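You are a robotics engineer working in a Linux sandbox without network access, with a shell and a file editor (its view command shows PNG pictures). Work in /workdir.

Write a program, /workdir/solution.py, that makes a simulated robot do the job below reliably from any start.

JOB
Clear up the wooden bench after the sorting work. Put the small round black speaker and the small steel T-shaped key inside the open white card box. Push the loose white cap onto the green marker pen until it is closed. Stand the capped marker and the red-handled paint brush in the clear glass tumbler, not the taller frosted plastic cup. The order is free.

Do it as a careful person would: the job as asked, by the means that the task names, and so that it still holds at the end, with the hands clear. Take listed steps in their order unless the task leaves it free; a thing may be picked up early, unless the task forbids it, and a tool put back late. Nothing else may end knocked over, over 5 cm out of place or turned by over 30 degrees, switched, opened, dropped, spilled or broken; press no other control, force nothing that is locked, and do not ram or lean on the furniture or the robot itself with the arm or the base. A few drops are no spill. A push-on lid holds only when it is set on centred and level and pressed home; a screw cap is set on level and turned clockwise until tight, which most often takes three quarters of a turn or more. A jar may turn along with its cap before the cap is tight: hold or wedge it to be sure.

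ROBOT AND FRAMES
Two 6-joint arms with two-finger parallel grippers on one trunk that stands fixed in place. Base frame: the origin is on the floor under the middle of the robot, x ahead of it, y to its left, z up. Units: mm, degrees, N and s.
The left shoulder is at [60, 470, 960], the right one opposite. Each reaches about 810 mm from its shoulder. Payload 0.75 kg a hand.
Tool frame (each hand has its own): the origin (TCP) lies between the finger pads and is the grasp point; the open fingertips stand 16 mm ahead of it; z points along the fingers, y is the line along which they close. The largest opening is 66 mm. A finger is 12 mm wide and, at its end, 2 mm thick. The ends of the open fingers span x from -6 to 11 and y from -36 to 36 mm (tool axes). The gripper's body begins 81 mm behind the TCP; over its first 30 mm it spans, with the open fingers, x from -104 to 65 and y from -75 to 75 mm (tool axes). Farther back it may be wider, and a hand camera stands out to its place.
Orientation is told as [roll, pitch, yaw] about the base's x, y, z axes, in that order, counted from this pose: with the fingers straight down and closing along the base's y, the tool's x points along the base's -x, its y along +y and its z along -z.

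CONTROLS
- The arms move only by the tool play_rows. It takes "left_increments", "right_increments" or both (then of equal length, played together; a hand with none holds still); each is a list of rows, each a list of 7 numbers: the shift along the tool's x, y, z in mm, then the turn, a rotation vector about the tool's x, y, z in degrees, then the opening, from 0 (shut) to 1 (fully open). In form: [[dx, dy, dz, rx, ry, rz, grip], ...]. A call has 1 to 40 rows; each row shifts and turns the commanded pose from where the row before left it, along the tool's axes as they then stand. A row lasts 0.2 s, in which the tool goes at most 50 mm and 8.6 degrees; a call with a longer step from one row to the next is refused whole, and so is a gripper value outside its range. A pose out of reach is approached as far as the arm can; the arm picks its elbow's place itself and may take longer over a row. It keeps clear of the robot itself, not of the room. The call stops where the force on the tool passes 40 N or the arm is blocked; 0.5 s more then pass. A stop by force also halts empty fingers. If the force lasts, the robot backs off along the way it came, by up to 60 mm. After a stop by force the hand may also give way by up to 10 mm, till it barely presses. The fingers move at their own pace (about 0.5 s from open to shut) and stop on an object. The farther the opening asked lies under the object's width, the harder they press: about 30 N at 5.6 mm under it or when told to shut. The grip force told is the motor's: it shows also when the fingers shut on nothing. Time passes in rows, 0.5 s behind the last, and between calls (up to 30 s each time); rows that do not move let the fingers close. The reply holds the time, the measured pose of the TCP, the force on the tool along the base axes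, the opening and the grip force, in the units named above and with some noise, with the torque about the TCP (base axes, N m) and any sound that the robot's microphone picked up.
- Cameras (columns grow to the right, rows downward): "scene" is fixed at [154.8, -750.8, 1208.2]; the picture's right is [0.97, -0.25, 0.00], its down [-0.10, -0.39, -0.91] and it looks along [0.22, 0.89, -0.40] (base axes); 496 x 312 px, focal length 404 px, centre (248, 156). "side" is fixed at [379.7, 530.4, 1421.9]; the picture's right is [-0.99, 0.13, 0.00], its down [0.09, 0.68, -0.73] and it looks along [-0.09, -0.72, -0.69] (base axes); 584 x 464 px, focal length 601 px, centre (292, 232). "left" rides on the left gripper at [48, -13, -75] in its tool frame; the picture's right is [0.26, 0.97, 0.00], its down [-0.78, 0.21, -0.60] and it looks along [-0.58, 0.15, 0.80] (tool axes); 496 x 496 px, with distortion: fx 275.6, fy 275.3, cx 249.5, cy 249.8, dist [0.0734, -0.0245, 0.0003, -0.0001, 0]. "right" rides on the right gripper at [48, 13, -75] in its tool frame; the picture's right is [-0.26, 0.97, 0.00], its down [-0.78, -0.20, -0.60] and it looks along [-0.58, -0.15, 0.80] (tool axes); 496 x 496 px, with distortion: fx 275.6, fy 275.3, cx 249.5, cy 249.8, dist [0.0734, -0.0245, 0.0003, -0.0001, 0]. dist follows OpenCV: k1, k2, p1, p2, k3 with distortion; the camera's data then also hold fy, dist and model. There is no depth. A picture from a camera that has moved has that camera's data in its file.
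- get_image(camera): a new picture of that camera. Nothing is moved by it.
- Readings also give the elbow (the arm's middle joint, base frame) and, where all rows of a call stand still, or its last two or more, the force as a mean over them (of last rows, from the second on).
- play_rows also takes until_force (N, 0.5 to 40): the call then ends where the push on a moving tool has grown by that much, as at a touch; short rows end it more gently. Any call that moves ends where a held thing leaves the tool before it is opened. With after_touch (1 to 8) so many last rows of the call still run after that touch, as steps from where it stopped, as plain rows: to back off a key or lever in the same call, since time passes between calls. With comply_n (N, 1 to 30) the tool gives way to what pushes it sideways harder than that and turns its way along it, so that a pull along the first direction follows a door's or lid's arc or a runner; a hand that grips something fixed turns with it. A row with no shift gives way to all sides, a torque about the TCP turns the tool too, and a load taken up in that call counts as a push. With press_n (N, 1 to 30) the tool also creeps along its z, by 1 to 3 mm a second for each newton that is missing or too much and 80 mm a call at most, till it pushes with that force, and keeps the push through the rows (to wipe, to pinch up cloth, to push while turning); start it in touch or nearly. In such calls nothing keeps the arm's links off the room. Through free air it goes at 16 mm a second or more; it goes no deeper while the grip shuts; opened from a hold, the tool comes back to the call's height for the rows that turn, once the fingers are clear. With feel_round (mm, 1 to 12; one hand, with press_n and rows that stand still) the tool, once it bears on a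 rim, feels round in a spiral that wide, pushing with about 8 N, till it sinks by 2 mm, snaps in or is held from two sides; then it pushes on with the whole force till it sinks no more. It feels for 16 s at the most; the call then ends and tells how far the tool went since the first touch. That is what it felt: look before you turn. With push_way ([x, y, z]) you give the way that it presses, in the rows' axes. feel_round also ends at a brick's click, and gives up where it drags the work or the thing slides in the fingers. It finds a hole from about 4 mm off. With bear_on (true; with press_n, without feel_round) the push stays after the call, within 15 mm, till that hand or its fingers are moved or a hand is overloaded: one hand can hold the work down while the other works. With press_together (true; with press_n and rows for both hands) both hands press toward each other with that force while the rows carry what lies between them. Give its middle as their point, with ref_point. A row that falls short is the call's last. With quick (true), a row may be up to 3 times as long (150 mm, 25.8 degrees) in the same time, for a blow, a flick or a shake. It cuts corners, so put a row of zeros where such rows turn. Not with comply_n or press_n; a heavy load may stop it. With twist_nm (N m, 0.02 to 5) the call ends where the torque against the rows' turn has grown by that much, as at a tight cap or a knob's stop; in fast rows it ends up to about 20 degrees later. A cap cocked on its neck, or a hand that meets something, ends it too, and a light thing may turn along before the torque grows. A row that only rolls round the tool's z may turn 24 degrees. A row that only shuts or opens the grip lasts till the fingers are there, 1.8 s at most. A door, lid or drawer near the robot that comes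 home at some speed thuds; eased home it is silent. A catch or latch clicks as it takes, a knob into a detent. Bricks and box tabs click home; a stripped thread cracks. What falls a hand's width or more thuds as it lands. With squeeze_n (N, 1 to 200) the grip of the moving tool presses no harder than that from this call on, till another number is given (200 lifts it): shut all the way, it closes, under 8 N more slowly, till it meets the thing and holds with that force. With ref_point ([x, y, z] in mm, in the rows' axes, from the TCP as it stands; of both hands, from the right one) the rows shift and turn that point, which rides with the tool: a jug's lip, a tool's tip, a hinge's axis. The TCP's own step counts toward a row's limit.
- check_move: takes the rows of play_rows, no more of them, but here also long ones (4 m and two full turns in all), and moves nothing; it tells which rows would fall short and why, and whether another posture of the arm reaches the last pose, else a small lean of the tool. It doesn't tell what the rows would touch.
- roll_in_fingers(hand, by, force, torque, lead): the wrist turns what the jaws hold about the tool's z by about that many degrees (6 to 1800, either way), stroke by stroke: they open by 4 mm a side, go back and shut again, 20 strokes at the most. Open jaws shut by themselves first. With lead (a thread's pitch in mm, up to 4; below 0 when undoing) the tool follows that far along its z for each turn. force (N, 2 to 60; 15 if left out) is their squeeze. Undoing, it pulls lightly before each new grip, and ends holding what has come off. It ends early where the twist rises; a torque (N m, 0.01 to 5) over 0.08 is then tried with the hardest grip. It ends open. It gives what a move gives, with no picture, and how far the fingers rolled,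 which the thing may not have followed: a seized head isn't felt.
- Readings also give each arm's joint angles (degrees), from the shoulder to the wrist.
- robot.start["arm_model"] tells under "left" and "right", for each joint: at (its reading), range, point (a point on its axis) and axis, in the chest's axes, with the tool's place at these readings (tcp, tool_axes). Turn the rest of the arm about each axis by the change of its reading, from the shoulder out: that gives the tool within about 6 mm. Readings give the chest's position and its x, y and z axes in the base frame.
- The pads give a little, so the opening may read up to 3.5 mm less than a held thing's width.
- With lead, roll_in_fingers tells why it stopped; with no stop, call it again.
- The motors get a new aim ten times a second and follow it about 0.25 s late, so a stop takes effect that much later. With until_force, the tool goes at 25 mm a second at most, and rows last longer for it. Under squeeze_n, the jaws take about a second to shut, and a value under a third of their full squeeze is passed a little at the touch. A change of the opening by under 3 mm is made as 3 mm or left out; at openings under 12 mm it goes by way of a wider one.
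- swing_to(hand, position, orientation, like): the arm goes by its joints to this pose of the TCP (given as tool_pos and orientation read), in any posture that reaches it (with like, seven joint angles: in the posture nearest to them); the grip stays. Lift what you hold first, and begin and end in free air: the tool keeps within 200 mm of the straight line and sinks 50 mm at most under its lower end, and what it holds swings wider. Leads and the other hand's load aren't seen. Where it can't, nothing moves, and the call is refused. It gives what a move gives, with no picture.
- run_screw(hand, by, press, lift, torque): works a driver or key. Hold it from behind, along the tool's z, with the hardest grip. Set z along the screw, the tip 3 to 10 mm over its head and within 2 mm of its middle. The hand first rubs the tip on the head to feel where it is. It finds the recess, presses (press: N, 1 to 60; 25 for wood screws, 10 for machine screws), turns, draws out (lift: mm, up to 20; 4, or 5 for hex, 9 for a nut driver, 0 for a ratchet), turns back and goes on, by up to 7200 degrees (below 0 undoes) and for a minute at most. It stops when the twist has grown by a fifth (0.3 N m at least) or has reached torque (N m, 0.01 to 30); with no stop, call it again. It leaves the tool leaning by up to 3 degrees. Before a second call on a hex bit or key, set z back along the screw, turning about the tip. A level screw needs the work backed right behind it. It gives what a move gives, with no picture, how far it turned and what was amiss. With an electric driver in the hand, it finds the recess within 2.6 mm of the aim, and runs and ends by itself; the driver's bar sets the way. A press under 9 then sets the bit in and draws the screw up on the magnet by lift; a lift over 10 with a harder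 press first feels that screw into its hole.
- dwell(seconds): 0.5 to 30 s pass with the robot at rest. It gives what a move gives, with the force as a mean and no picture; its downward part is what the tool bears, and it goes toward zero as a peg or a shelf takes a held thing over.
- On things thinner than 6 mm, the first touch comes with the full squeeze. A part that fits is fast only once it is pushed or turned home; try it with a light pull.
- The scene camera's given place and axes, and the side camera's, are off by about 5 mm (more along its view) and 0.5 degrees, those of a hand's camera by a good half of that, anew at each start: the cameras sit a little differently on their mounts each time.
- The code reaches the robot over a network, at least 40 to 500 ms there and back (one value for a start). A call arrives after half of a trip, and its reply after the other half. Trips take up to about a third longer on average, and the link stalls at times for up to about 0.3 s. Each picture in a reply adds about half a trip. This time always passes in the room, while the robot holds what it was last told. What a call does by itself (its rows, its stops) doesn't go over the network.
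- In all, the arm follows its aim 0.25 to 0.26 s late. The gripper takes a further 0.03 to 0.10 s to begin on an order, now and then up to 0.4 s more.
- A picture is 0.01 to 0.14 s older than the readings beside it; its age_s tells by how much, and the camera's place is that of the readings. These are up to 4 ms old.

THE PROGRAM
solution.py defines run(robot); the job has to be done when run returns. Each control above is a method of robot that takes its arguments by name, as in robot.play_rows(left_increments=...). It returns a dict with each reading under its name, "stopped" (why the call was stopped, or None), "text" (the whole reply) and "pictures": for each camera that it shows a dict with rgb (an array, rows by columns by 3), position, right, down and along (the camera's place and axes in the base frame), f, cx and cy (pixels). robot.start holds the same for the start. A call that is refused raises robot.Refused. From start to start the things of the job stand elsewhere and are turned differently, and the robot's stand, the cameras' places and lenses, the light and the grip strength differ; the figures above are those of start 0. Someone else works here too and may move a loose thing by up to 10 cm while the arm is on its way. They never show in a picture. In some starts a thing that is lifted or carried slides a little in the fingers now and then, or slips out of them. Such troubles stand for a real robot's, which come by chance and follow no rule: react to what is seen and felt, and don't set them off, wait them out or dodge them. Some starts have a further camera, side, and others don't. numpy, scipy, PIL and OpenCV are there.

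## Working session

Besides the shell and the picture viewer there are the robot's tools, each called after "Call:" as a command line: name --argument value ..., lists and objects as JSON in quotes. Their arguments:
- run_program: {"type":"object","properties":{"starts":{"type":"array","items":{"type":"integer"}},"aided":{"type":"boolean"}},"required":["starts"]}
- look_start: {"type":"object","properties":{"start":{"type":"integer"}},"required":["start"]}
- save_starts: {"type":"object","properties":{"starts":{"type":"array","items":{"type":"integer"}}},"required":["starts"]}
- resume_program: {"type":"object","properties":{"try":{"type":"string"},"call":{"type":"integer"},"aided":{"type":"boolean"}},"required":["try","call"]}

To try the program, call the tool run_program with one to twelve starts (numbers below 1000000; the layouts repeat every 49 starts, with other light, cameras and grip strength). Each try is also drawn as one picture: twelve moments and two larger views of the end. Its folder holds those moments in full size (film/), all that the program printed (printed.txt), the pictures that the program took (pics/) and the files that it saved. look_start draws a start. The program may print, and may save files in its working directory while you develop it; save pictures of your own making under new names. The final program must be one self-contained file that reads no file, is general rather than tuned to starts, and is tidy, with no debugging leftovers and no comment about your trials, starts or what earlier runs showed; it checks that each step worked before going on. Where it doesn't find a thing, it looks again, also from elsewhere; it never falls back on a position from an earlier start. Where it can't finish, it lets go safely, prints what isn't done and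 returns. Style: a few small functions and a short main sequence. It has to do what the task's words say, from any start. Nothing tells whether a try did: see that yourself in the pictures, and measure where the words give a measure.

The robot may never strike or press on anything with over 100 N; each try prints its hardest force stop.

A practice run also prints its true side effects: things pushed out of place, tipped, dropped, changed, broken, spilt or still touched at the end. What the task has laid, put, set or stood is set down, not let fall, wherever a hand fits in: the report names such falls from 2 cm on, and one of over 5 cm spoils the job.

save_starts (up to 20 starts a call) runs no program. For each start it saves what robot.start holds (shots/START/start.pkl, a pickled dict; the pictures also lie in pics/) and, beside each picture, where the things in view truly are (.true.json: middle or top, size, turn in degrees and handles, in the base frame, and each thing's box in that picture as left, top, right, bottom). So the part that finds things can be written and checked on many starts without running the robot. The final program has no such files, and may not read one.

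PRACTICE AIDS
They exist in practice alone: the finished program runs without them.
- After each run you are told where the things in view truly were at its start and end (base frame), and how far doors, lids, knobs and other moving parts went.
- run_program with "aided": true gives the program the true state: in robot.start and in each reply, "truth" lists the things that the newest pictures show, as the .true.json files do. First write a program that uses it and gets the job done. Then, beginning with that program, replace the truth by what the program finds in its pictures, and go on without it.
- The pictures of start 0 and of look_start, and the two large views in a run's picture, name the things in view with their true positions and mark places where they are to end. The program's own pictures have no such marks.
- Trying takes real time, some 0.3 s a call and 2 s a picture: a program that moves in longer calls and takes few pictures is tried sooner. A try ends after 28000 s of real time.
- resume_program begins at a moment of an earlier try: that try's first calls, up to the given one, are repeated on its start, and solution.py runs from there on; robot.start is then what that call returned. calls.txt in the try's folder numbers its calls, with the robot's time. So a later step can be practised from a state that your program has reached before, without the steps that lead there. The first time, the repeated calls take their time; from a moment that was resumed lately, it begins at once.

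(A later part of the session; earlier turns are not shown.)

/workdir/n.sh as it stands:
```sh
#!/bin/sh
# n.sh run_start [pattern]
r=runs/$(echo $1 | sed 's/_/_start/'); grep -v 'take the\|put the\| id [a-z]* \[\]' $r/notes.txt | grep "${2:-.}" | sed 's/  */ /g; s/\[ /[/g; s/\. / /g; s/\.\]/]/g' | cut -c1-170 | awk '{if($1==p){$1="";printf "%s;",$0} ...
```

Call:
run_program --starts '[13,14,15,16,17,19]'

```text
start 13: the program ran to its end; ended at 652 s after 219 calls; force stops 0; side effects: none; picture: runs/019_start13/film.png
truly, at the start (base frame, mm): small black speaker middle [420.0, -72.0, 742.0], turned -136.0 degrees; white card insert top [582.0, -36.0, 736.0], turned 23.0 degrees; small steel t key middle [381.0, -146.0, 738.0], turned 126.0 degrees; green marker middle [345.0, -25.0, 743.0], turned 0.0 degrees; glass tumbler middle [500.0, 130.0, 780.0], turned -90.0 degrees; narrow red paint brush middle [425.0, 170.0, 741.0], turned 110.0 degrees; marker cap middle [345.0, 102.0, 752.0], turned -90.0 degrees; frosted plastic cup middle [588.0, 110.0, 797.0], turned -90.0 degrees; black three-way socket wrench middle [515.0, 285.0, 742.0], turned -90.0 degrees; pale grey light switch middle [427.0, -302.0, 740.0], turned -73.0 degrees; black webbing strap middle [416.0, -338.0, 743.0], its own corners [[414.0, -465.0, 735.0], [406.0, -305.0, 747.0], [387.0, -282.0, 741.0], [384.0, -458.0, 735.0]], 88% lying open; white card insert middle [582.0, -36.0, 763.0], turned 23.0 degrees; black trim bar middle [570.0, -170.0, 741.0], turned 0.0 degrees
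truly, at the end (base frame, mm): small black speaker middle [613.0, -15.0, 752.0], turned -119.0 degrees; white card insert top [582.0, -36.0, 736.0], turned 23.0 degrees; small steel t key middle [571.0, -38.0, 742.0], turned 33.0 degrees; green marker middle [509.0, 121.0, 797.0], turned 111.0 degrees; glass tumbler middle [500.0, 130.0, 780.0], turned -90.0 degrees; narrow red paint brush middle [473.0, 123.0, 822.0], turned -167.0 degrees; black webbing strap middle [416.0, -338.0, 743.0], its own corners [[414.0, -465.0, 735.0], [406.0, -305.0, 747.0], [387.0, -282.0, 741.0], [384.0, -458.0, 735.0]], 88% lying open; pale grey light switch middle [427.0, -302.0, 740.0], turned -73.0 degrees; black power adapter middle [451.0, -539.0, 749.0], turned 176.0 degrees; black three-way socket wrench middle [515.0, 285.0, 742.0], turned -90.0 degrees; big led bulb middle [520.0, -483.0, 765.0], turned -76.0 degrees; blue plastic clip middle [474.0, -581.0, 744.0], turned -178.0 degrees; marker cap middle [499.0, 94.0, 841.0], turned 102.0 degrees; blue bottle opener middle [546.0, -343.0, 736.0], turned -150.0 degrees; red perfume bottle middle [571.0, -271.0, 749.0], turned 35.0 degrees; round yellow sticker middle [468.0, -644.0, 762.0], its own corners [[455.0, -635.0, 762.0], [459.0, -657.0, 762.0], [485.0, -652.0, 762.0], [481.0, -630.0, 762.0]], 100% lying open
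truly, parts that move: perfume bottle sprayer slides from 0 (shut) to 2 (open) mm: -0 at the start, -0 to -0 on the way, -0 at the end
178 TROUBLE the brush slipped out of the left hand

start 14: the program ran to its end; ended at 596 s after 204 calls; force stops 0; side effects: none; picture: runs/019_start14/film.png
truly, at the start (base frame, mm): small black speaker middle [413.0, -40.0, 742.0], turned 49.0 degrees; white card insert top [565.0, -41.0, 736.0], turned -172.0 degrees; small steel t key middle [439.0, -114.0, 738.0], turned 88.0 degrees; green marker middle [345.0, -25.0, 743.0], turned 0.0 degrees; glass tumbler middle [500.0, 130.0, 780.0], turned -90.0 degrees; narrow red paint brush middle [403.0, 202.0, 741.0], turned -86.0 degrees; marker cap middle [345.0, 102.0, 752.0], turned -90.0 degrees; pale grey light switch middle [427.0, -302.0, 740.0], turned -73.0 degrees; frosted plastic cup middle [588.0, 110.0, 797.0], turned -90.0 degrees; black webbing strap middle [416.0, -338.0, 743.0], its own corners [[414.0, -465.0, 735.0], [406.0, -305.0, 747.0], [387.0, -282.0, 741.0], [384.0, -458.0, 735.0]], 88% lying open; white card insert middle [565.0, -41.0, 763.0], turned -172.0 degrees; black trim bar middle [570.0, -170.0, 741.0], turned 0.0 degrees; black three-way socket wrench middle [515.0, 285.0, 742.0], turned -90.0 degrees; red perfume bottle middle [571.0, -271.0, 749.0], turned 35.0 degrees; perfume bottle sprayer middle [612.0, -242.0, 749.0], slid to -0.0 (shut 0.0, open 2.0); blue bottle opener middle [546.0, -343.0, 736.0], turned -150.0 degrees
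truly, at the end (base frame, mm): small black speaker middle [593.0, -26.0, 748.0], turned -165.0 degrees; white card insert top [562.0, -42.0, 736.0], turned -172.0 degrees; small steel t key middle [587.0, -37.0, 742.0], turned 98.0 degrees; green marker middle [474.0, 128.0, 801.0], turned 80.0 degrees; glass tumbler middle [500.0, 130.0, 780.0], turned -90.0 degrees; narrow red paint brush middle [521.0, 139.0, 819.0], turned 37.0 degrees; black webbing strap middle [416.0, -338.0, 743.0], its own corners [[414.0, -465.0, 735.0], [406.0, -305.0, 747.0], [387.0, -282.0, 741.0], [384.0, -458.0, 735.0]], 88% lying open; pale grey light switch middle [427.0, -302.0, 740.0], turned -73.0 degrees; marker cap middle [470.0, 130.0, 853.0], turned 21.0 degrees; black power adapter middle [451.0, -539.0, 749.0], turned 176.0 degrees; black three-way socket wrench middle [515.0, 285.0, 742.0], turned -90.0 degrees; big led bulb middle [520.0, -483.0, 765.0], turned -76.0 degrees; blue plastic clip middle [474.0, -581.0, 744.0], turned -178.0 degrees; blue bottle opener middle [546.0, -343.0, 736.0], turned -150.0 degrees; red perfume bottle middle [571.0, -271.0, 749.0], turned 35.0 degrees; round yellow sticker middle [468.0, -644.0, 762.0], its own corners [[455.0, -635.0, 762.0], [459.0, -657.0, 762.0], [485.0, -652.0, 762.0], [481.0, -630.0, 762.0]], 100% lying open
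truly, parts that move: perfume bottle sprayer slides from 0 (shut) to 2 (open) mm: -0 at the start, -0 to -0 on the way, -0 at the end

start 15: the program ran to its end; ended at 643 s after 216 calls; force stops 0; side effects: none; picture: runs/019_start15/film.png
truly, at the start (base frame, mm): small black speaker middle [368.0, -161.0, 742.0], turned 60.0 degrees; white card insert top [572.0, 2.0, 736.0], turned -2.0 degrees; small steel t key middle [441.0, -131.0, 738.0], turned -111.0 degrees; green marker middle [345.0, -25.0, 743.0], turned 0.0 degrees; glass tumbler middle [500.0, 130.0, 780.0], turned -90.0 degrees; narrow red paint brush middle [425.0, 170.0, 741.0], turned 110.0 degrees; marker cap middle [345.0, 102.0, 752.0], turned -90.0 degrees; frosted plastic cup middle [588.0, 110.0, 797.0], turned -90.0 degrees; black three-way socket wrench middle [515.0, 285.0, 742.0], turned -90.0 degrees; white card insert middle [572.0, 2.0, 763.0], turned -2.0 degrees; pale grey light switch middle [427.0, -302.0, 740.0], turned -73.0 degrees; black webbing strap middle [416.0, -338.0, 743.0], its own corners [[414.0, -465.0, 735.0], [406.0, -305.0, 747.0], [387.0, -282.0, 741.0], [384.0, -458.0, 735.0]], 88% lying open
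truly, at the end (base frame, mm): small black speaker middle [603.0, -1.0, 752.0], turned 160.0 degrees; white card insert top [571.0, -5.0, 736.0], turned -3.0 degrees; small steel t key middle [557.0, 10.0, 742.0], turned -9.0 degrees; green marker middle [485.0, 145.0, 800.0], turned -55.0 degrees; glass tumbler middle [500.0, 130.0, 780.0], turned -90.0 degrees; narrow red paint brush middle [521.0, 130.0, 818.0], turned 7.0 degrees; black webbing strap middle [416.0, -338.0, 743.0], its own corners [[414.0, -465.0, 735.0], [406.0, -305.0, 747.0], [387.0, -282.0, 741.0], [384.0, -458.0, 735.0]], 88% lying open; pale grey light switch middle [427.0, -302.0, 740.0], turned -73.0 degrees; marker cap middle [486.0, 146.0, 853.0], turned -143.0 degrees; black power adapter middle [451.0, -539.0, 749.0], turned 176.0 degrees; big led bulb middle [520.0, -483.0, 765.0], turned -76.0 degrees; black three-way socket wrench middle [515.0, 285.0, 742.0], turned -90.0 degrees; blue plastic clip middle [474.0, -581.0, 744.0], turned -178.0 degrees; blue bottle opener middle [546.0, -343.0, 736.0], turned -150.0 degrees; red perfume bottle middle [571.0, -271.0, 749.0], turned 35.0 degrees; round yellow sticker middle [468.0, -644.0, 762.0], its own corners [[455.0, -635.0, 762.0], [459.0, -657.0, 762.0], [485.0, -652.0, 762.0], [481.0, -630.0, 762.0]], 100% lying open
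truly, parts that move: perfume bottle sprayer slides from 0 (shut) to 2 (open) mm: -0 at the start, -0 to -0 on the way, -0 at the end
72 TROUBLE the fingers missed the key
85 TROUBLE the key was not where it had been seen

start 16: the program ran to its end; ended at 588 s after 192 calls; force stops 0; side effects: none; picture: runs/019_start16/film.png
truly, at the start (base frame, mm): small black speaker middle [395.0, -134.0, 742.0], turned -17.0 degrees; white card insert top [583.0, -62.0, 736.0], turned 52.0 degrees; small steel t key middle [416.0, -66.0, 738.0], turned -149.0 degrees; green marker middle [345.0, -25.0, 743.0], turned 0.0 degrees; glass tumbler middle [444.0, 59.0, 780.0], turned -149.0 degrees; narrow red paint brush middle [361.0, 226.0, 741.0], turned 85.0 degrees; marker cap middle [345.0, 102.0, 752.0], turned -90.0 degrees; pale grey light switch middle [427.0, -302.0, 740.0], turned -73.0 degrees; white card insert middle [583.0, -62.0, 763.0], turned 52.0 degrees; black trim bar middle [570.0, -170.0, 741.0], turned 0.0 degrees; black webbing strap middle [416.0, -338.0, 743.0], its own corners [[414.0, -465.0, 735.0], [406.0, -305.0, 747.0], [387.0, -282.0, 741.0], [384.0, -458.0, 735.0]], 88% lying open; frosted plastic cup middle [588.0, 110.0, 797.0], turned -90.0 degrees; red perfume bottle middle [571.0, -271.0, 749.0], turned 35.0 degrees; perfume bottle sprayer middle [612.0, -242.0, 749.0], slid to -0.0 (shut 0.0, open 2.0); blue bottle opener middle [546.0, -343.0, 736.0], turned -150.0 degrees; black three-way socket wrench middle [515.0, 285.0, 742.0], turned -90.0 degrees
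truly, at the end (base frame, mm): small black speaker middle [614.0, -43.0, 746.0], turned -159.0 degrees; white card insert top [584.0, -61.0, 736.0], turned 52.0 degrees; small steel t key middle [581.0, -74.0, 742.0], turned 50.0 degrees; green marker middle [435.0, 81.0, 801.0], turned -114.0 degrees; glass tumbler middle [444.0, 59.0, 780.0], turned -149.0 degrees; narrow red paint brush middle [433.0, 39.0, 818.0], turned -119.0 degrees; black webbing strap middle [416.0, -338.0, 743.0], its own corners [[414.0, -465.0, 735.0], [406.0, -305.0, 747.0], [387.0, -282.0, 741.0], [384.0, -458.0, 735.0]], 88% lying open; pale grey light switch middle [427.0, -302.0, 740.0], turned -73.0 degrees; marker cap middle [430.0, 83.0, 853.0], turned -41.0 degrees; black power adapter middle [451.0, -539.0, 749.0], turned 176.0 degrees; black three-way socket wrench middle [515.0, 285.0, 742.0], turned -90.0 degrees; big led bulb middle [520.0, -483.0, 765.0], turned -76.0 degrees; blue plastic clip middle [474.0, -581.0, 744.0], turned -178.0 degrees; blue bottle opener middle [546.0, -343.0, 736.0], turned -150.0 degrees; round yellow sticker middle [468.0, -644.0, 762.0], its own corners [[455.0, -635.0, 762.0], [459.0, -657.0, 762.0], [485.0, -652.0, 762.0], [481.0, -630.0, 762.0]], 100% lying open; red perfume bottle middle [571.0, -271.0, 749.0], turned 35.0 degrees
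truly, parts that move: perfume bottle sprayer slides from 0 (shut) to 2 (open) mm: -0 at the start, -0 to -0 on the way, -0 at the end

start 17: the program ran to its end; ended at 983 s after 438 calls; force stops 0; side effects: none; picture: runs/019_start17/film.png
truly, at the start (base frame, mm): small black speaker middle [438.0, -131.0, 742.0], turned -69.0 degrees; white card insert top [467.0, 25.0, 736.0], turned 0.0 degrees; small steel t key middle [516.0, -121.0, 738.0], turned -18.0 degrees; green marker middle [345.0, -25.0, 743.0], turned 0.0 degrees; glass tumbler middle [500.0, 130.0, 780.0], turned -90.0 degrees; narrow red paint brush middle [425.0, 170.0, 741.0], turned 110.0 degrees; white card insert middle [467.0, 25.0, 763.0], turned 0.0 degrees; pale grey light switch middle [427.0, -302.0, 740.0], turned -73.0 degrees; marker cap middle [345.0, 102.0, 752.0], turned -90.0 degrees; black webbing strap middle [416.0, -338.0, 743.0], its own corners [[414.0, -465.0, 735.0], [406.0, -305.0, 747.0], [387.0, -282.0, 741.0], [384.0, -458.0, 735.0]], 88% lying open; black trim bar middle [570.0, -170.0, 741.0], turned 0.0 degrees; red perfume bottle middle [571.0, -271.0, 749.0], turned 35.0 degrees; perfume bottle sprayer middle [612.0, -242.0, 749.0], slid to -0.0 (shut 0.0, open 2.0); frosted plastic cup middle [588.0, 110.0, 797.0], turned -90.0 degrees; blue bottle opener middle [546.0, -343.0, 736.0], turned -150.0 degrees; black three-way socket wrench middle [515.0, 285.0, 742.0], turned -90.0 degrees
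truly, at the end (base frame, mm): small black speaker middle [477.0, 33.0, 752.0], turned 49.0 degrees; white card insert top [467.0, 25.0, 736.0], turned 0.0 degrees; small steel t key middle [460.0, 36.0, 742.0], turned -3.0 degrees; green marker middle [549.0, 132.0, 800.0], turned 35.0 degrees; glass tumbler middle [535.0, 145.0, 780.0], turned -82.0 degrees; narrow red paint brush middle [548.0, 168.0, 822.0], turned 65.0 degrees; black webbing strap middle [416.0, -338.0, 743.0], its own corners [[414.0, -465.0, 735.0], [406.0, -305.0, 747.0], [387.0, -282.0, 741.0], [384.0, -458.0, 735.0]], 88% lying open; pale grey light switch middle [427.0, -302.0, 740.0], turned -73.0 degrees; black power adapter middle [451.0, -539.0, 749.0], turned 176.0 degrees; black three-way socket wrench middle [516.0, 289.0, 742.0], turned -90.0 degrees; big led bulb middle [520.0, -483.0, 765.0], turned -76.0 degrees; blue plastic clip middle [474.0, -581.0, 744.0], turned -178.0 degrees; marker cap middle [572.0, 144.0, 846.0], turned -116.0 degrees; blue bottle opener middle [546.0, -343.0, 736.0], turned -150.0 degrees; round yellow sticker middle [468.0, -644.0, 762.0], its own corners [[455.0, -635.0, 762.0], [459.0, -657.0, 762.0], [485.0, -652.0, 762.0], [481.0, -630.0, 762.0]], 100% lying open; red perfume bottle middle [571.0, -271.0, 749.0], turned 35.0 degrees
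truly, parts that move: perfume bottle sprayer slides from 0 (shut) to 2 (open) mm: -0 at the start, -0 to -0 on the way, -0 at the end
194 TROUBLE the brush slipped out of the left hand
212 TROUBLE the brush slipped out of the left hand
281 TROUBLE the tumbler was not where it had been seen
328 TROUBLE the brush is not to be seen
368 TROUBLE the brush is not to be seen

start 19: the program ran to its end; ended at 554 s after 193 calls; force stops 0; side effects: none; picture: runs/019_start19/film.png
truly, at the start (base frame, mm): small black speaker middle [358.0, -152.0, 742.0], turned 52.0 degrees; small steel t key middle [441.0, -88.0, 738.0], turned 61.0 degrees; green marker middle [345.0, -25.0, 743.0], turned 0.0 degrees; glass tumbler middle [484.0, 114.0, 780.0], turned -107.0 degrees; narrow red paint brush middle [373.0, 252.0, 741.0], turned 112.0 degrees; marker cap middle [345.0, 102.0, 752.0], turned -90.0 degrees; white card insert middle [549.0, -44.0, 763.0], turned 100.0 degrees; frosted plastic cup middle [588.0, 110.0, 797.0], turned -90.0 degrees; pale grey light switch middle [427.0, -302.0, 740.0], turned -73.0 degrees; black three-way socket wrench middle [515.0, 285.0, 742.0], turned -90.0 degrees; black trim bar middle [570.0, -170.0, 741.0], turned 0.0 degrees; black webbing strap middle [416.0, -338.0, 743.0], its own corners [[414.0, -466.0, 735.0], [406.0, -305.0, 747.0], [387.0, -282.0, 741.0], [384.0, -459.0, 735.0]], 88% lying open; red perfume bottle middle [571.0, -271.0, 749.0], turned 35.0 degrees; perfume bottle sprayer middle [612.0, -242.0, 749.0], slid to -0.0 (shut 0.0, open 2.0); blue bottle opener middle [545.0, -343.0, 736.0], turned -150.0 degrees
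truly, at the end (base frame, mm): small black speaker middle [536.0, -26.0, 752.0], turned -42.0 degrees; small steel t key middle [566.0, -42.0, 742.0], turned 106.0 degrees; green marker middle [473.0, 131.0, 799.0], turned 27.0 degrees; glass tumbler middle [484.0, 114.0, 780.0], turned -107.0 degrees; narrow red paint brush middle [465.0, 103.0, 818.0], turned -157.0 degrees; black webbing strap middle [416.0, -338.0, 743.0], its own corners [[414.0, -466.0, 735.0], [406.0, -305.0, 747.0], [387.0, -282.0, 741.0], [384.0, -459.0, 735.0]], 88% lying open; marker cap middle [451.0, 129.0, 846.0], turned -11.0 degrees; pale grey light switch middle [427.0, -302.0, 740.0], turned -73.0 degrees; black power adapter middle [451.0, -539.0, 749.0], turned 176.0 degrees; black three-way socket wrench middle [515.0, 285.0, 742.0], turned -90.0 degrees; big led bulb middle [520.0, -483.0, 765.0], turned -76.0 degrees; blue plastic clip middle [473.0, -581.0, 744.0], turned -178.0 degrees; blue bottle opener middle [545.0, -343.0, 736.0], turned -150.0 degrees; round yellow sticker middle [468.0, -644.0, 762.0], its own corners [[455.0, -635.0, 762.0], [459.0, -657.0, 762.0], [485.0, -652.0, 762.0], [480.0, -630.0, 762.0]], 100% lying open; red perfume bottle middle [571.0, -271.0, 749.0], turned 35.0 degrees; white power adapter middle [468.0, -643.0, 748.0], turned -79.0 degrees
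truly, parts that move: perfume bottle sprayer slides from 0 (shut) to 2 (open) mm: -0 at the start, -0 to -0 on the way, -0 at the end
```

```bash
cd /workdir; ./n.sh 019_17; echo; ./n.sh 019_13 | cut -c1500-; cat dev/multi.py; cat dev/fl.py
```

```text
 |66 id marker [0.47, 0.25]; id brush [0.76]; id box [0.37, 0.04]; id tumbler [0.61]; id cup [0.06]; id speaker [0.92]; id cap [0.73]; id key [0.33]; |69 look key 0.7 [1.1 0.3]; |74 at [-0.1 0.5 0.4]; |75 width 4.8 5.2; |77 load key 0.64 [2.8 0.8] 30; |79 look box 1.0 [0.9 0.1]; load key 0.62 [1.3 8.5] 30; |81 put [-1.7 0.2 -0.4]; |82 put [0.1 -2.6 -1.6]; |83 put [-0.8 1.3 -0.6]; |84 look box 0.9 [0.1 0.2]; |90 look box 1.0 [1 0]; inside key 0.74 [-1 15 -5] 81; |93 look speaker 1.0 [0.4 2 ]; |99 at [1.1 -0.8 1.6]; |100 width 35.4 40.0; |102 load speaker 0.92 [1.8 2.9] 2; |104 look box 0.86 [0.5 0.1]; load speaker 0.91 [2.6 1.1] 2; |106 put [-0.2 1.1 0.5]; |107 put [-0.6 0.7 1.4]; |108 put [0.2 -2.4 -2.4]; |109 look box 1.0 [0.6 0.2]; |114 look box 1.0 [1 0.2]; inside speaker 0.98 [8 8 5] 13; |116 look cap 0.89 [0.4 3 ]; |119 at [0.8 -0.4 2.7]; |120 width 17.6 17.0; |122 load cap 0.84 [1.8 0.9] 2; |125 look marker 1.0 [0.1 0.5]; |128 at [-0.3 -0.2 1.7]; |129 width 15.6 17.0; |131 load marker 0.97 [1.5 0.4] 2; bring the hands together [82 -24 131 94 78 16 -144] 10.9; |135 load marker 0.88 [2 0.8] 2; across 0.75 1.0; load cap 0.9 [0.6 1.5] 2; across 1.0 1.0; |138 load marker 0.87 [1.1 0.3] 2; across 0.72 0.3; load cap 0.87 [1.1 0.8] 2; across 1.0 1.2; |150 enter [-17, -16, -16, -14, -13, -9, -6, -3, -3, 0, 1, 4, 9] [-0.6 1.1]; |153 press snap 10.0/11.8/21/9/ 12.5/12.0/22/15/ 15.0/12.8/26/15/snap [-0.7 -0.2 12.8] 27.6 15.6 17.6; |159 look tumbler 0.87 [0.5 0.1]; load capped marker 0.85 [0.6 1.1] 2; |161 put [0.1 -0.8 1.9];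 |162 put [-0.4 -0.9 -0 ]; |163 put [-1 -0.1 -0.8]; |164 look tumbler 0.98 [0.2 0 ]; |169 look tumbler 1.0 [0.5 2.6]; |171 look tumbler 0.86 [1.4 0.6]; inside capped marker 0.93 [-13 3 13] 0; |173 look brush 0.99 [0.2 0.1]; |181 at [-0.4 -0.5 1.8]; |182 width 29.7 31.4; |184 load brush 0.66 [11.6 3.7] 30; |187 look tumbler 0.31 [1.3 3.8]; |194 TROUBLE the brush slipped out of the left hand; |204 id brush [0.47]; |206 look brush 0.79 [0.9 0.8]; |210 at [-0.8 -0.1 2.4]; |211 width 29.7 31.4; |212 TROUBLE the brush slipped out of the left hand; |222 id brush [0.52]; |224 look brush 0.77 [0.1 0.3]; |227 at [-1.2 0.1 2.5]; |228 width 29.7 31.4; |230 load brush 0.89 [4.2 3.2] 2; |233 look tumbler 0.41 [17.3 4.5]; |281 id tumbler [0.16]; TROUBLE the tumbler was not where it had been seen; |284 put [0.5 -0.2 -1.7]; |285 put [1.8 0.2 5.9]; |286 put [5.2 -5.9 14 ]; |328 TROUBLE the brush is not to be seen; |368 TROUBLE the brush is not to be seen; |408 id brush [0.14]; |410 look brush 0.56 [5.4 1.6]; |416 at [0.1 2.1 -2.4]; |417 width 29.7 31.4; |419 load brush 0.55 [6.4 1.5] 30; |421 look tumbler 0.82 [0.2 2.4]; load brush 0.69 [11.1 9.3] 30; |423 look tumbler 0.82 [0.4 0.2]; load brush 0.78 [1.3 0.9] 9; |425 put [0 0.1 3.5]; |426 put [1.6 1.1 0.1]; |427 put [0.9 0.4 1.9]; |428 look tumbler 0.7 [0.4 0.2]; |433 look tumbler 0.86 [0.7 1.8]; |435 look tumbler 0.87 [1.5 1.4]; inside brush 0.34 [9 0 16] 14; |437 look tumbler 0.84 [1.6 0.6]; inside brush 0.71 [1 -9 14] 29;

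4.4/16/15/snap [0.4 -0.2 14.4] 32.9 15.5 17.6; |159 look tumbler 0.77 [1 1.9]; load capped marker 0.93 [1.8 0.7] 2; |161 put [0.4 1.1 2.4]; |162 put [0.6 0.1 1 ]; |163 put [-0.9 -0.9 0.3]; |164 look tumbler 0.96 [0.6 5.8]; |169 look tumbler 0.93 [0.8 0.3]; |171 look tumbler 0.93 [0.9 0.4]; inside capped marker 0.69 [-1 6 17] 25; |173 look brush 0.97 [0.5 0.2]; |176 at [-0 -0.3 2.3]; |177 width 29.6 31.4; |178 TROUBLE the brush slipped out of the left hand; |180 look tumbler 1.0 [1.1 0.4]; |182 look tumbler 0.8 [1.9 0.1]; inside brush 0.12 [-23 20 12] 89; |184 look tumbler 0.98 [1.6 1.4]; inside brush 0.11 [-3 -58 2] 78; |186 look tumbler 0.91 [1.5 0.4]; inside brush 0.16 [-14 14 5] 73; |196 id brush [0.69]; |198 look brush 0.98 [0.2 0 ]; |201 at [0.2 0.9 1.9]; |202 width 29.6 31.4; |204 load brush 0.89 [0.2 1.2] 2; |206 look tumbler 0.76 [0.2 1 ]; load brush 0.93 [0.4 0.3] 2; |208 put [0.2 -0.5 0.8]; |209 put [0.3 0.3 -1.1]; |210 put [0.5 -0.3 0.8]; |211 look tumbler 0.81 [0.3 1 ]; |216 look tumbler 0.79 [0.6 0.4]; |218 look tumbler 0.8 [1.2 0.1]; inside brush 0.69 [7 -2 14] 28;
exec(open('dev/off.py').read())
ims=[]
for a in sys.argv[1:]:
    run,cs=a.split(':');L=pickle.load(open('runs/'+run.replace('_','_start')+'/log.pkl','rb'))
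    for c0 in cs.split(','):
        r=list(map(int,c0.split('-')))
        for i in range(r[0],min(r[-1]+1,len(L))):
            for c,p in L[i][2].get('pictures',{}).items():
                if p['rgb'] is None: continue
                im=p['rgb'][:,:,::-1].copy();cv2.putText(im,'%s %d %s'%(run,i,c),(5,20),0,.7,(0,255,255),2);ims.append(im)
sheet('v/p.png',ims,min(len(ims),3 if len(ims)<10 else 4),None if len(ims)<10 else 400)
import pickle,sys,numpy as np
L=pickle.load(open(sys.argv[1]+'/log.pkl','rb'))
for i in range(int(sys.argv[2]),int(sys.argv[3])+1):
    n,k,o=L[i]
    if n!='play_rows': print(i,n);continue
    print(i,*[f"{h[0]} n{len(k[h+'_increments'])} F{o[h+'_wrist_force']} M{o.get(h+'_mean force','')} w{o[h+'_width']} q{np.delete(o[h+'_joint angles'],2).tolist()} z{o[h+'_tool_pos'][2]}" for h in('left','right') if h+'_increments' in k],o['stopped'] or '',o.get('heard',''))
```

View /workdir/runs/019_start17/film.png

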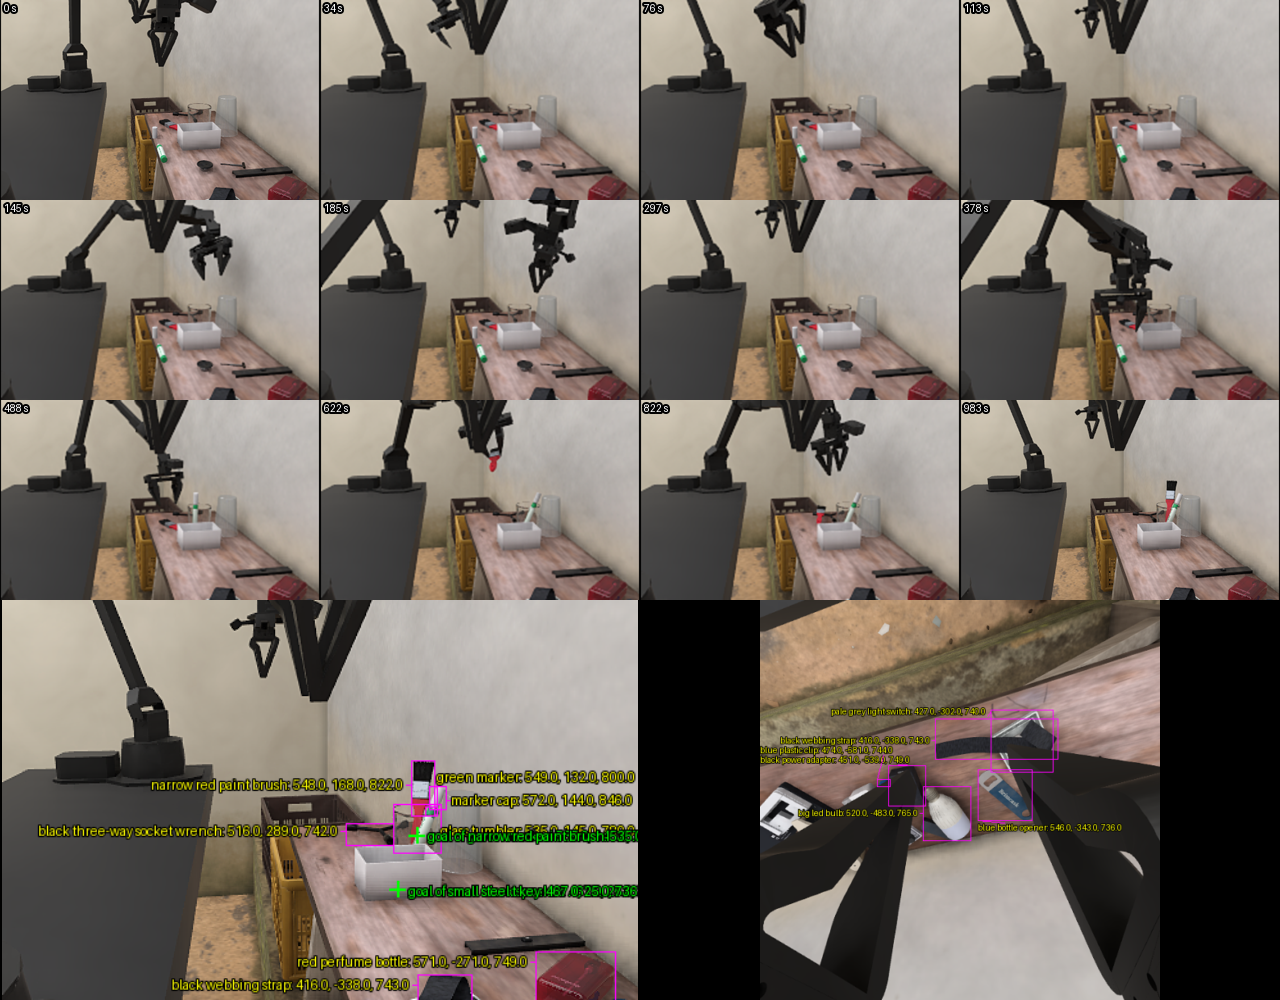

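```bash
cd /workdir && python dev/multi.py 019_17:171,173,184,187,206,224,230,233,410 && python dev/fl.py runs/019_start17 172 196 | cut -c1-200; python dev/fl.py runs/019_start17 208 213 | cut -c1-200;  python dev/fl.py runs/019_start13 174 179 | cut -c1-200
```

```text
172 l n14 F[13.7, -4.8, -4.1] M w65.8 q[29.8, 19.0, 115.1, 23.1, 31.3, -60.3] z828.3  
173 get_image
174 l n8 F[-9.5, 6.6, 5.4] M w55.7 q[31.9, 28.7, 112.9, 28.8, 23.6, -65.4] z773.1  
175 l n7 F[-11.4, 7.0, 4.7] M w55.7 q[32.1, 31.0, 111.6, 30.3, 23.1, -66.2] z760.9  
176 l n2 F[10.8, -6.1, -5.2] M w55.7 q[32.3, 31.0, 112.4, 30.2, 22.7, -65.9] z757.9  
177 l n2 F[1.0, -0.9, -6.1] M w55.7 q[32.3, 31.0, 111.7, 29.6, 23.6, -65.8] z760.0  
178 l n2 F[10.8, -7.3, -6.9] M w55.7 q[32.3, 31.0, 112.2, 30.5, 22.6, -66.6] z758.9  
179 l n2 F[0.1, -1.1, -9.4] M w55.7 q[32.2, 30.9, 112.3, 30.0, 22.6, -65.9] z759.3  
180 l n4 F[-9.8, 7.2, 5.9] M w55.7 q[32.3, 31.3, 111.4, 29.8, 22.5, -65.8] z759.9  
181 l n5 F[3.0, -0.2, 5.2] M w55.7 q[32.5, 31.7, 111.8, 31.1, 22.0, -67.0] z755.2  
182 l n5 F[-2.7, 0.8, 3.8] M[-0.87, 0.84, 5.06] w29.7 q[32.6, 31.8, 111.8, 31.1, 22.0, -66.7] z755.0  
183 l n9 F[10.0, -6.7, -10.3] M w29.7 q[31.7, 23.9, 113.0, 25.1, 29.1, -60.8] z803.7  
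184 get_image
185 l n40 F[-17.1, 5.3, -0.9] M w29.7 q[20.7, 31.4, 82.4, 66.3, 68.2, 65.4] z965.5  
186 l n3 F[-16.4, 4.3, -0.2] M w29.7 q[20.7, 31.4, 82.3, 66.4, 68.4, 66.4] z966.6  
187 get_image
188 l n19 F[-16.2, 6.9, -5.3] M w29.7 q[19.4, 15.6, 81.0, 21.9, 71.9, 56.6] z1016.4  
189 get_image
190 l n13 F[3.8, -1.8, -6.0] M w29.7 q[27.9, 14.1, 77.8, 4.4, 77.8, 26.8] z1030.4  
191 get_image
192 l n8 F[17.0, -6.9, 4.4] M w29.7 q[20.1, 3.7, 94.3, 19.0, 58.6, 30.1] z1039.6  
193 get_image
194 l n8 F[-6.4, 3.2, -3.2] M w0.0 q[26.4, 15.7, 99.0, 8.9, 57.5, 39.1] z911.9 stopped in row 8 (left hand): the held thing left the tool; the commanded pose is now the measured one 
195 l n6 F[15.1, -4.6, 0.3] M w0.0 q[13.1, 4.4, 109.6, 20.0, 55.2, 27.6] z945.6  
196 get_image
208 l n6 F[-8.6, 4.6, 6.5] M w55.0 q[35.5, 27.9, 118.5, -35.9, 21.1, 68.3] z759.9  
209 l n2 F[-10.5, 6.0, 5.1] M w55.0 q[35.3, 28.0, 118.2, -35.6, 21.5, 68.2] z760.3  
210 l n5 F[-9.2, 5.6, 7.0] M w55.0 q[35.1, 29.1, 117.8, -37.0, 20.7, 69.4] z754.4  
211 l n5 F[-10.4, 6.6, 6.4] M[-9.14, 5.96, 6.62] w29.7 q[35.1, 29.2, 117.6, -37.1, 20.5, 69.9] z754.2  
212 l n9 F[-0.8, 1.3, 0.8] M w0.0 q[35.7, 21.0, 118.8, -28.5, 27.7, 60.9] z801.5 stopped in row 9 (left hand): the held thing left the tool; the commanded pose is now the measured one 
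213 l n11 F[0.2, 0.2, -9.0] M w0.0 q[36.8, -1.4, 113.5, -11.2, 54.7, 80.0] z956.6  
174 l n8 F[-9.1, 7.1, 6.5] M w55.6 q[32.1, 29.4, 112.4, 27.5, 24.7, -60.9] z768.2  
175 l n5 F[-10.1, 7.6, 7.3] M w55.6 q[32.5, 31.1, 111.5, 28.1, 23.8, -61.3] z759.1  
176 l n5 F[-10.4, 7.6, 8.5] M w55.6 q[32.5, 32.1, 111.3, 29.9, 22.9, -63.7] z753.3  
177 l n5 F[-9.6, 5.3, 4.1] M[-8.55, 4.8, 5.68] w29.6 q[32.5, 32.2, 111.2, 30.8, 22.4, -64.6] z753.8  
178 l n9 F[4.7, -2.9, 0.2] M w0.0 q[31.7, 24.7, 112.7, 24.7, 28.9, -58.3] z799.0 stopped in row 8 (left hand): the held thing left the tool; the commanded pose is now the measured one 
179 l n7 F[-1.7, -0.3, -9.6] M w0.0 q[31.3, 19.7, 99.7, 17.6, 38.4, -44.7] z895.0  
```

View /workdir/v/p.png

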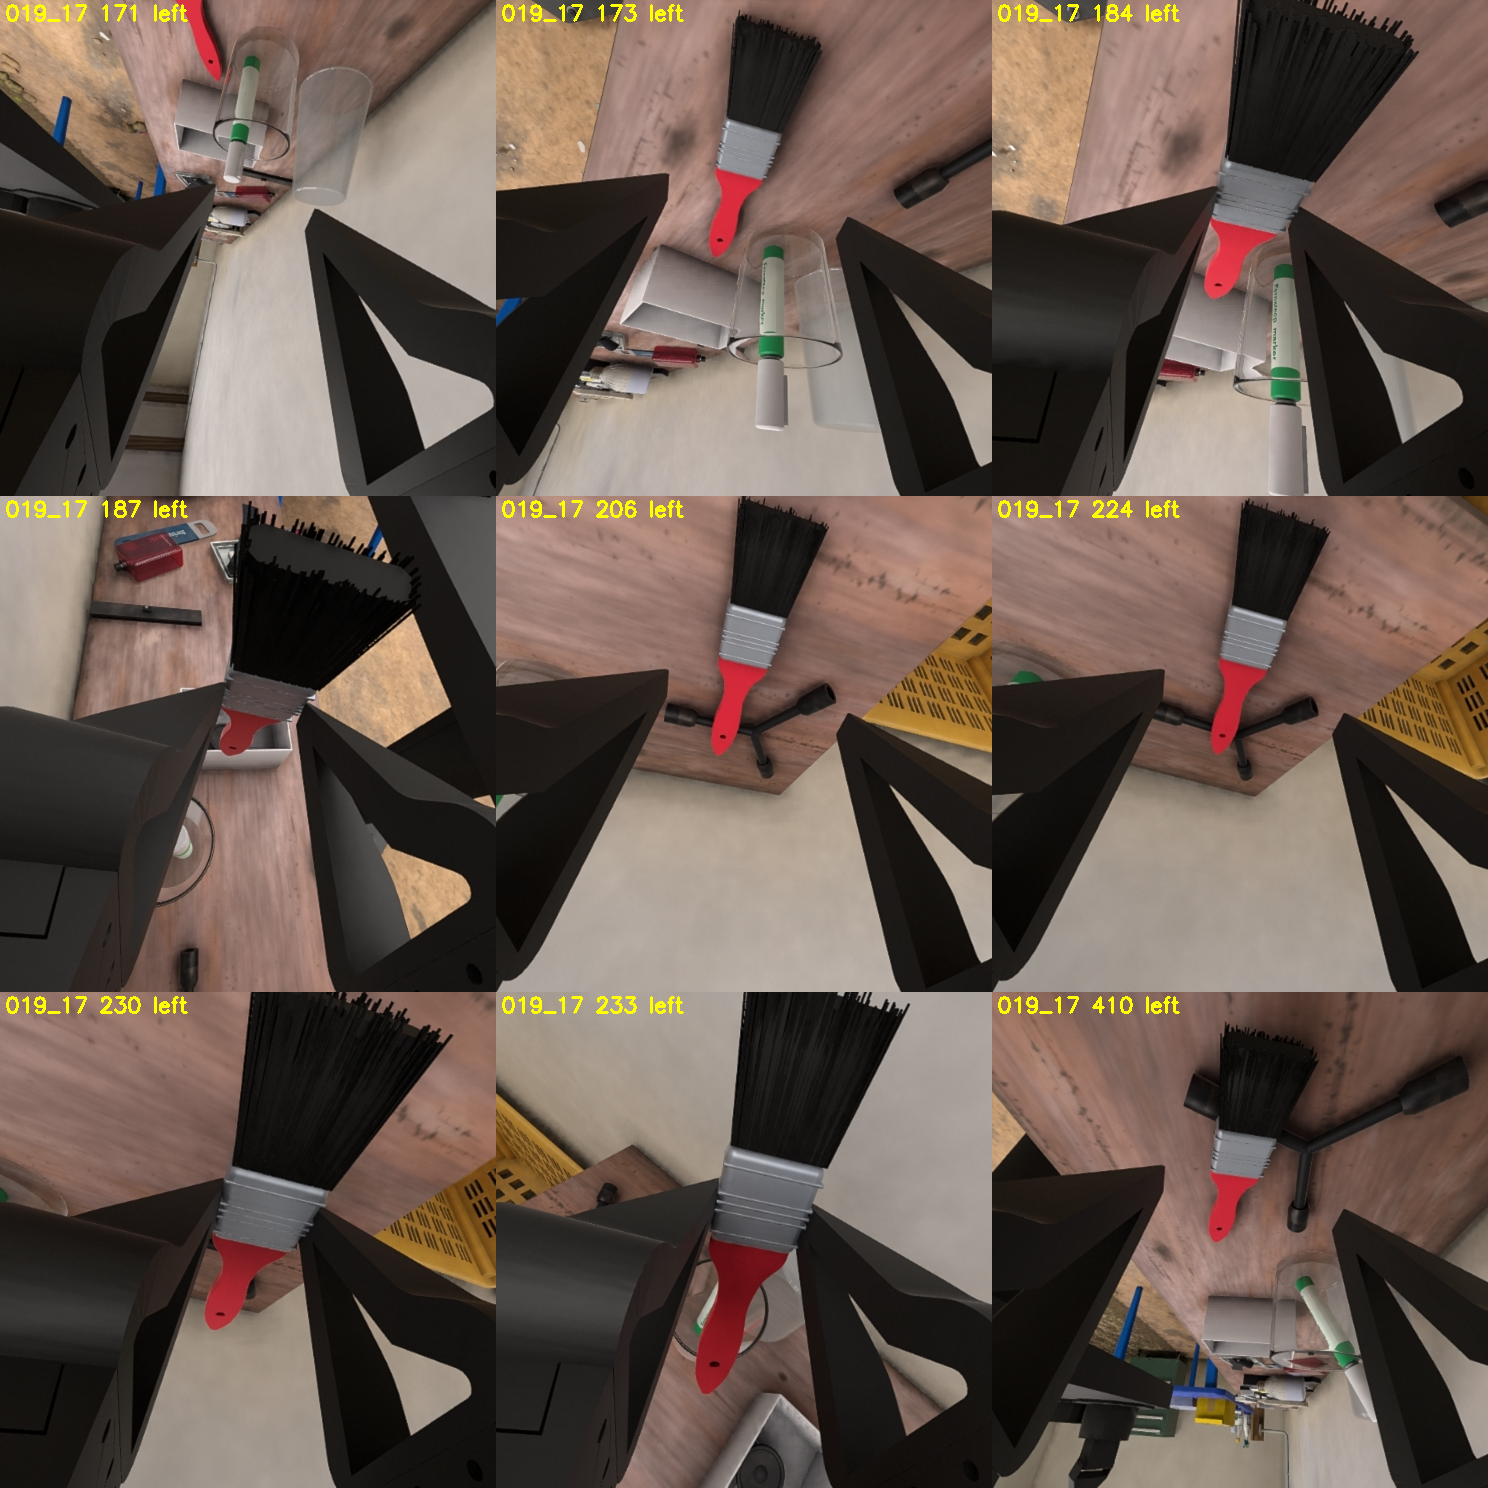

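```bash
cd /workdir && python dev/multi.py 019_17:189-200,235,237,284-290 && cat dev/off.py; python dev/fl.py runs/019_start17 281 292 | cut -c1-200; grep -n "put the brush\|take the brush" runs/019_start17/notes.txt runs/019_start13/notes.txt
```

```text
import re,sys,pickle,time,glob;sys.path.insert(0,"/workdir")
exec(''.join(open(f).read() for f in sorted(glob.glob('src/*.py'))))
np.set_printoptions(linewidth=200,suppress=True,precision=2)
class FakeRobot:
    def __init__(s,start): s.start=start
def load(run,upto=None):
    L=pickle.load(open(run+'/log.pkl','rb'));r=FakeRobot(L[0][2]);arms={h:Arm(r,h) for h in('left','right')};V=[];arms['left'].other=arms['right'];arms['right'].other=arms['left']
    for i,(n,k,o,*_) in enumerate(L[:upto]):
        if 'left_tool_pos' in o:
            for a in arms.values(): a.read(o)
        for c,p in o.get('pictures',{}).items():
            if c in arms: V.append(View(arms[c],p));V[-1].call=i
    return list(arms.values()),V
def ortho(v,F,w,h,k,gam=1,step=10):
    u,t=np.meshgrid(np.arange(w[0],w[1],1/k),np.arange(h[0],h[1],1/k))
    px=v.project(apply(F,np.stack([u,t,0*u],-1))).astype('f4')
    im=cv2.remap(v.rgb,px[...,0],px[...,1],cv2.INTER_CUBIC)[:,:,::-1];im=(255*(im/255)**gam).astype('u1').copy();o=im.copy()
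    for x in range(-300,300,step):
        cv2.line(o,(int((x-w[0])*k),0),(int((x-w[0])*k),2000),(0,255,255) if x%50==0 else (255,255,0),1)
        cv2.line(o,(0,int((x-h[0])*k)),(2000,int((x-h[0])*k)),(0,255,255) if x%50==0 else (255,255,0),1)
    im=cv2.addWeighted(im,.75,o,.25,0)
    for x in range(-300,300,2*step):
        cv2.putText(im,str(x),(int((x-w[0])*k),10),0,.35,(0,0,255),1);cv2.putText(im,str(x),(0,int((x-h[0])*k)),0,.35,(0,0,255),1)
    return im
def sheet(name,ims,n,S=None):
    if S: ims=[cv2.resize(i,None,fx=S/max(i.shape[:2]),fy=S/max(i.shape[:2]),interpolation=cv2.INTER_AREA) for i in ims]
    h=max(i.shape[0] for i in ims);w=max(i.shape[1] for i in ims)
    ims=[np.pad(i,((0,h-i.shape[0]),(0,w-i.shape[1]),(0,0))) for i in ims]
    while len(ims)%n: ims.append(ims[0]*0)
    cv2.imwrite(name,np.vstack([np.hstack(ims[i:i+n]) for i in range(0,len(ims),n)]))
import os
def getroom(run,upto=None,fresh=False):
    arms,V=load(run,upto);room=Room(arms[0].robot);room.arms=arms;room.survey=V[2:]
    f=run+'/cal.pkl'
    if os.path.exists(f) and not fresh:
        st,er,room.wall=pickle.load(open(f,'rb'))
        for a,e in zip(arms,er): a.stand=st;a.set_errors(e)
        for v in V: v.place()
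    else:
        measure_bench(room);pickle.dump((arms[0].stand,[a.errors for a in arms],room.wall),open(f,'wb'))
    return room
def draw(v,items,box=None,k=2.5,gam=.7):
    im=cv2.resize((255*(v.rgb[:,:,::-1]/255)**gam).astype('u1'),None,fx=k,fy=k,interpolation=cv2.INTER_CUBIC);P=[]
    for th,at,c in items:
        for ink,p,n in outline(th,at,v):
            px=v.project(p);P.append(px)
            for x,s in zip(px,v.shows(p)): cv2.circle(im,tuple(np.rint((x+.5)*k-.5).astype(int)),1,c if s else (255,0,0),-1)
    P=np.clip(np.vstack(P),0,495);c=(P.min(0)+P.max(0))/2;h=box or max(np.ptp(P,axis=0).max()/2+15,40)
    c=np.clip(c,h,496-h) if h<248 else np.array([248,248]);a=(np.maximum(c-h,0)*k).astype(int);b=((c+h)*k).astype(int)
    return im[a[1]:b[1],a[0]:b[0]]
281 get_image
282 l n13 F[1.3, 0.2, 4.5] M w29.7 q[14.3, 30.9, 96.9, 18.8, 54.4, -107.2] z810.7  
283 l n3 F[3.6, 0.7, 4.8] M w29.7 q[14.3, 31.3, 97.1, 18.9, 54.1, -107.2] z806.6  
284 l n4 F[-0.1, -0.1, 5.7] M w29.7 q[14.4, 33.7, 97.1, 19.2, 52.0, -108.0] z788.0  
285 l n4 F[2.2, 0.5, 11.4] M w29.7 q[14.4, 34.8, 97.2, 19.5, 50.4, -108.3] z778.5  
286 l n4 F[-16.5, 5.4, 28.4] M w29.7 q[14.7, 36.1, 97.2, 20.9, 48.0, -109.6] z769.5  
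287 l n5 F[-4.8, 1.1, 11.6] M[-7.16, 1.54, 13.34] w49.5 q[14.8, 37.7, 97.2, 20.9, 47.2, -110.3] z756.9  
288 l n11 F[-1.8, -0.9, -9.6] M w49.7 q[13.7, 31.4, 96.9, 18.4, 54.9, -107.8] z805.7  
289 l n10 F[4.2, -1.0, -7.4] M w49.7 q[24.3, 17.0, 85.3, 1.2, 75.0, -91.6] z966.2  
290 get_image
291 l n4 F[17.0, -6.4, 1.3] M w49.7 q[19.0, 11.8, 93.1, -1.6, 72.0, -89.1] z964.8  
292 get_image
runs/019_start17/notes.txt:72:171 take the brush [ 27. 346. -19.  -0.] 1.6
runs/019_start17/notes.txt:73:171 put the brush in the tumbler [  2.  16.  11. 123.  -4.   8.] 2.2
runs/019_start17/notes.txt:78:184 put the brush in the tumbler [  4.  -9. -17. 345.   5.  -6.] 8.6
runs/019_start17/notes.txt:82:204 take the brush [ 27. 246. -20.   1.] 2.1
runs/019_start17/notes.txt:83:204 put the brush in the tumbler [  2.  19.   5. 109.  -2.   9.] 2.1
runs/019_start17/notes.txt:89:222 take the brush [ 27. 262. -20.   0.] 1.6
runs/019_start17/notes.txt:90:222 put the brush in the tumbler [  2.  17.   8. 115.  -2.   9.] 2.4
runs/019_start17/notes.txt:95:230 put the brush in the tumbler [  2.  16.  10. 119.  -5.   8.] 2.2
runs/019_start17/notes.txt:100:281 put the brush in the bench [  4.  20.  12. 252. -14.   6.] 2.0
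runs/019_start17/notes.txt:112:408 take the brush [ 27. 231. -20.   0.] 0.1
runs/019_start17/notes.txt:113:408 put the brush in the tumbler [  2.   8.  16. 140.  -8.   3.] 3.3
runs/019_start17/notes.txt:118:419 put the brush in the tumbler [  2.  12.  15. 135.  -8.   5.] 3.1
runs/019_start17/notes.txt:121:421 put the brush in the tumbler [  2.   7.  16. 129.  -8.   2.] 4.2
runs/019_start13/notes.txt:84:171 take the brush [ 27. 288. -19.   0.] 1.5
runs/019_start13/notes.txt:85:171 put the brush in the tumbler [  5. -16.  -3. 104.   2.  -9.] 11.0
runs/019_start13/notes.txt:98:196 take the brush [ 28. 205. -20.   1.] 1.0
runs/019_start13/notes.txt:99:196 put the brush in the tumbler [  2.  -7.  13. 344. -10.  -2.] 11.1
runs/019_start13/notes.txt:104:204 put the brush in the tumbler [  3. -19.  -1.  97.   1.  -9.] 5.1
```

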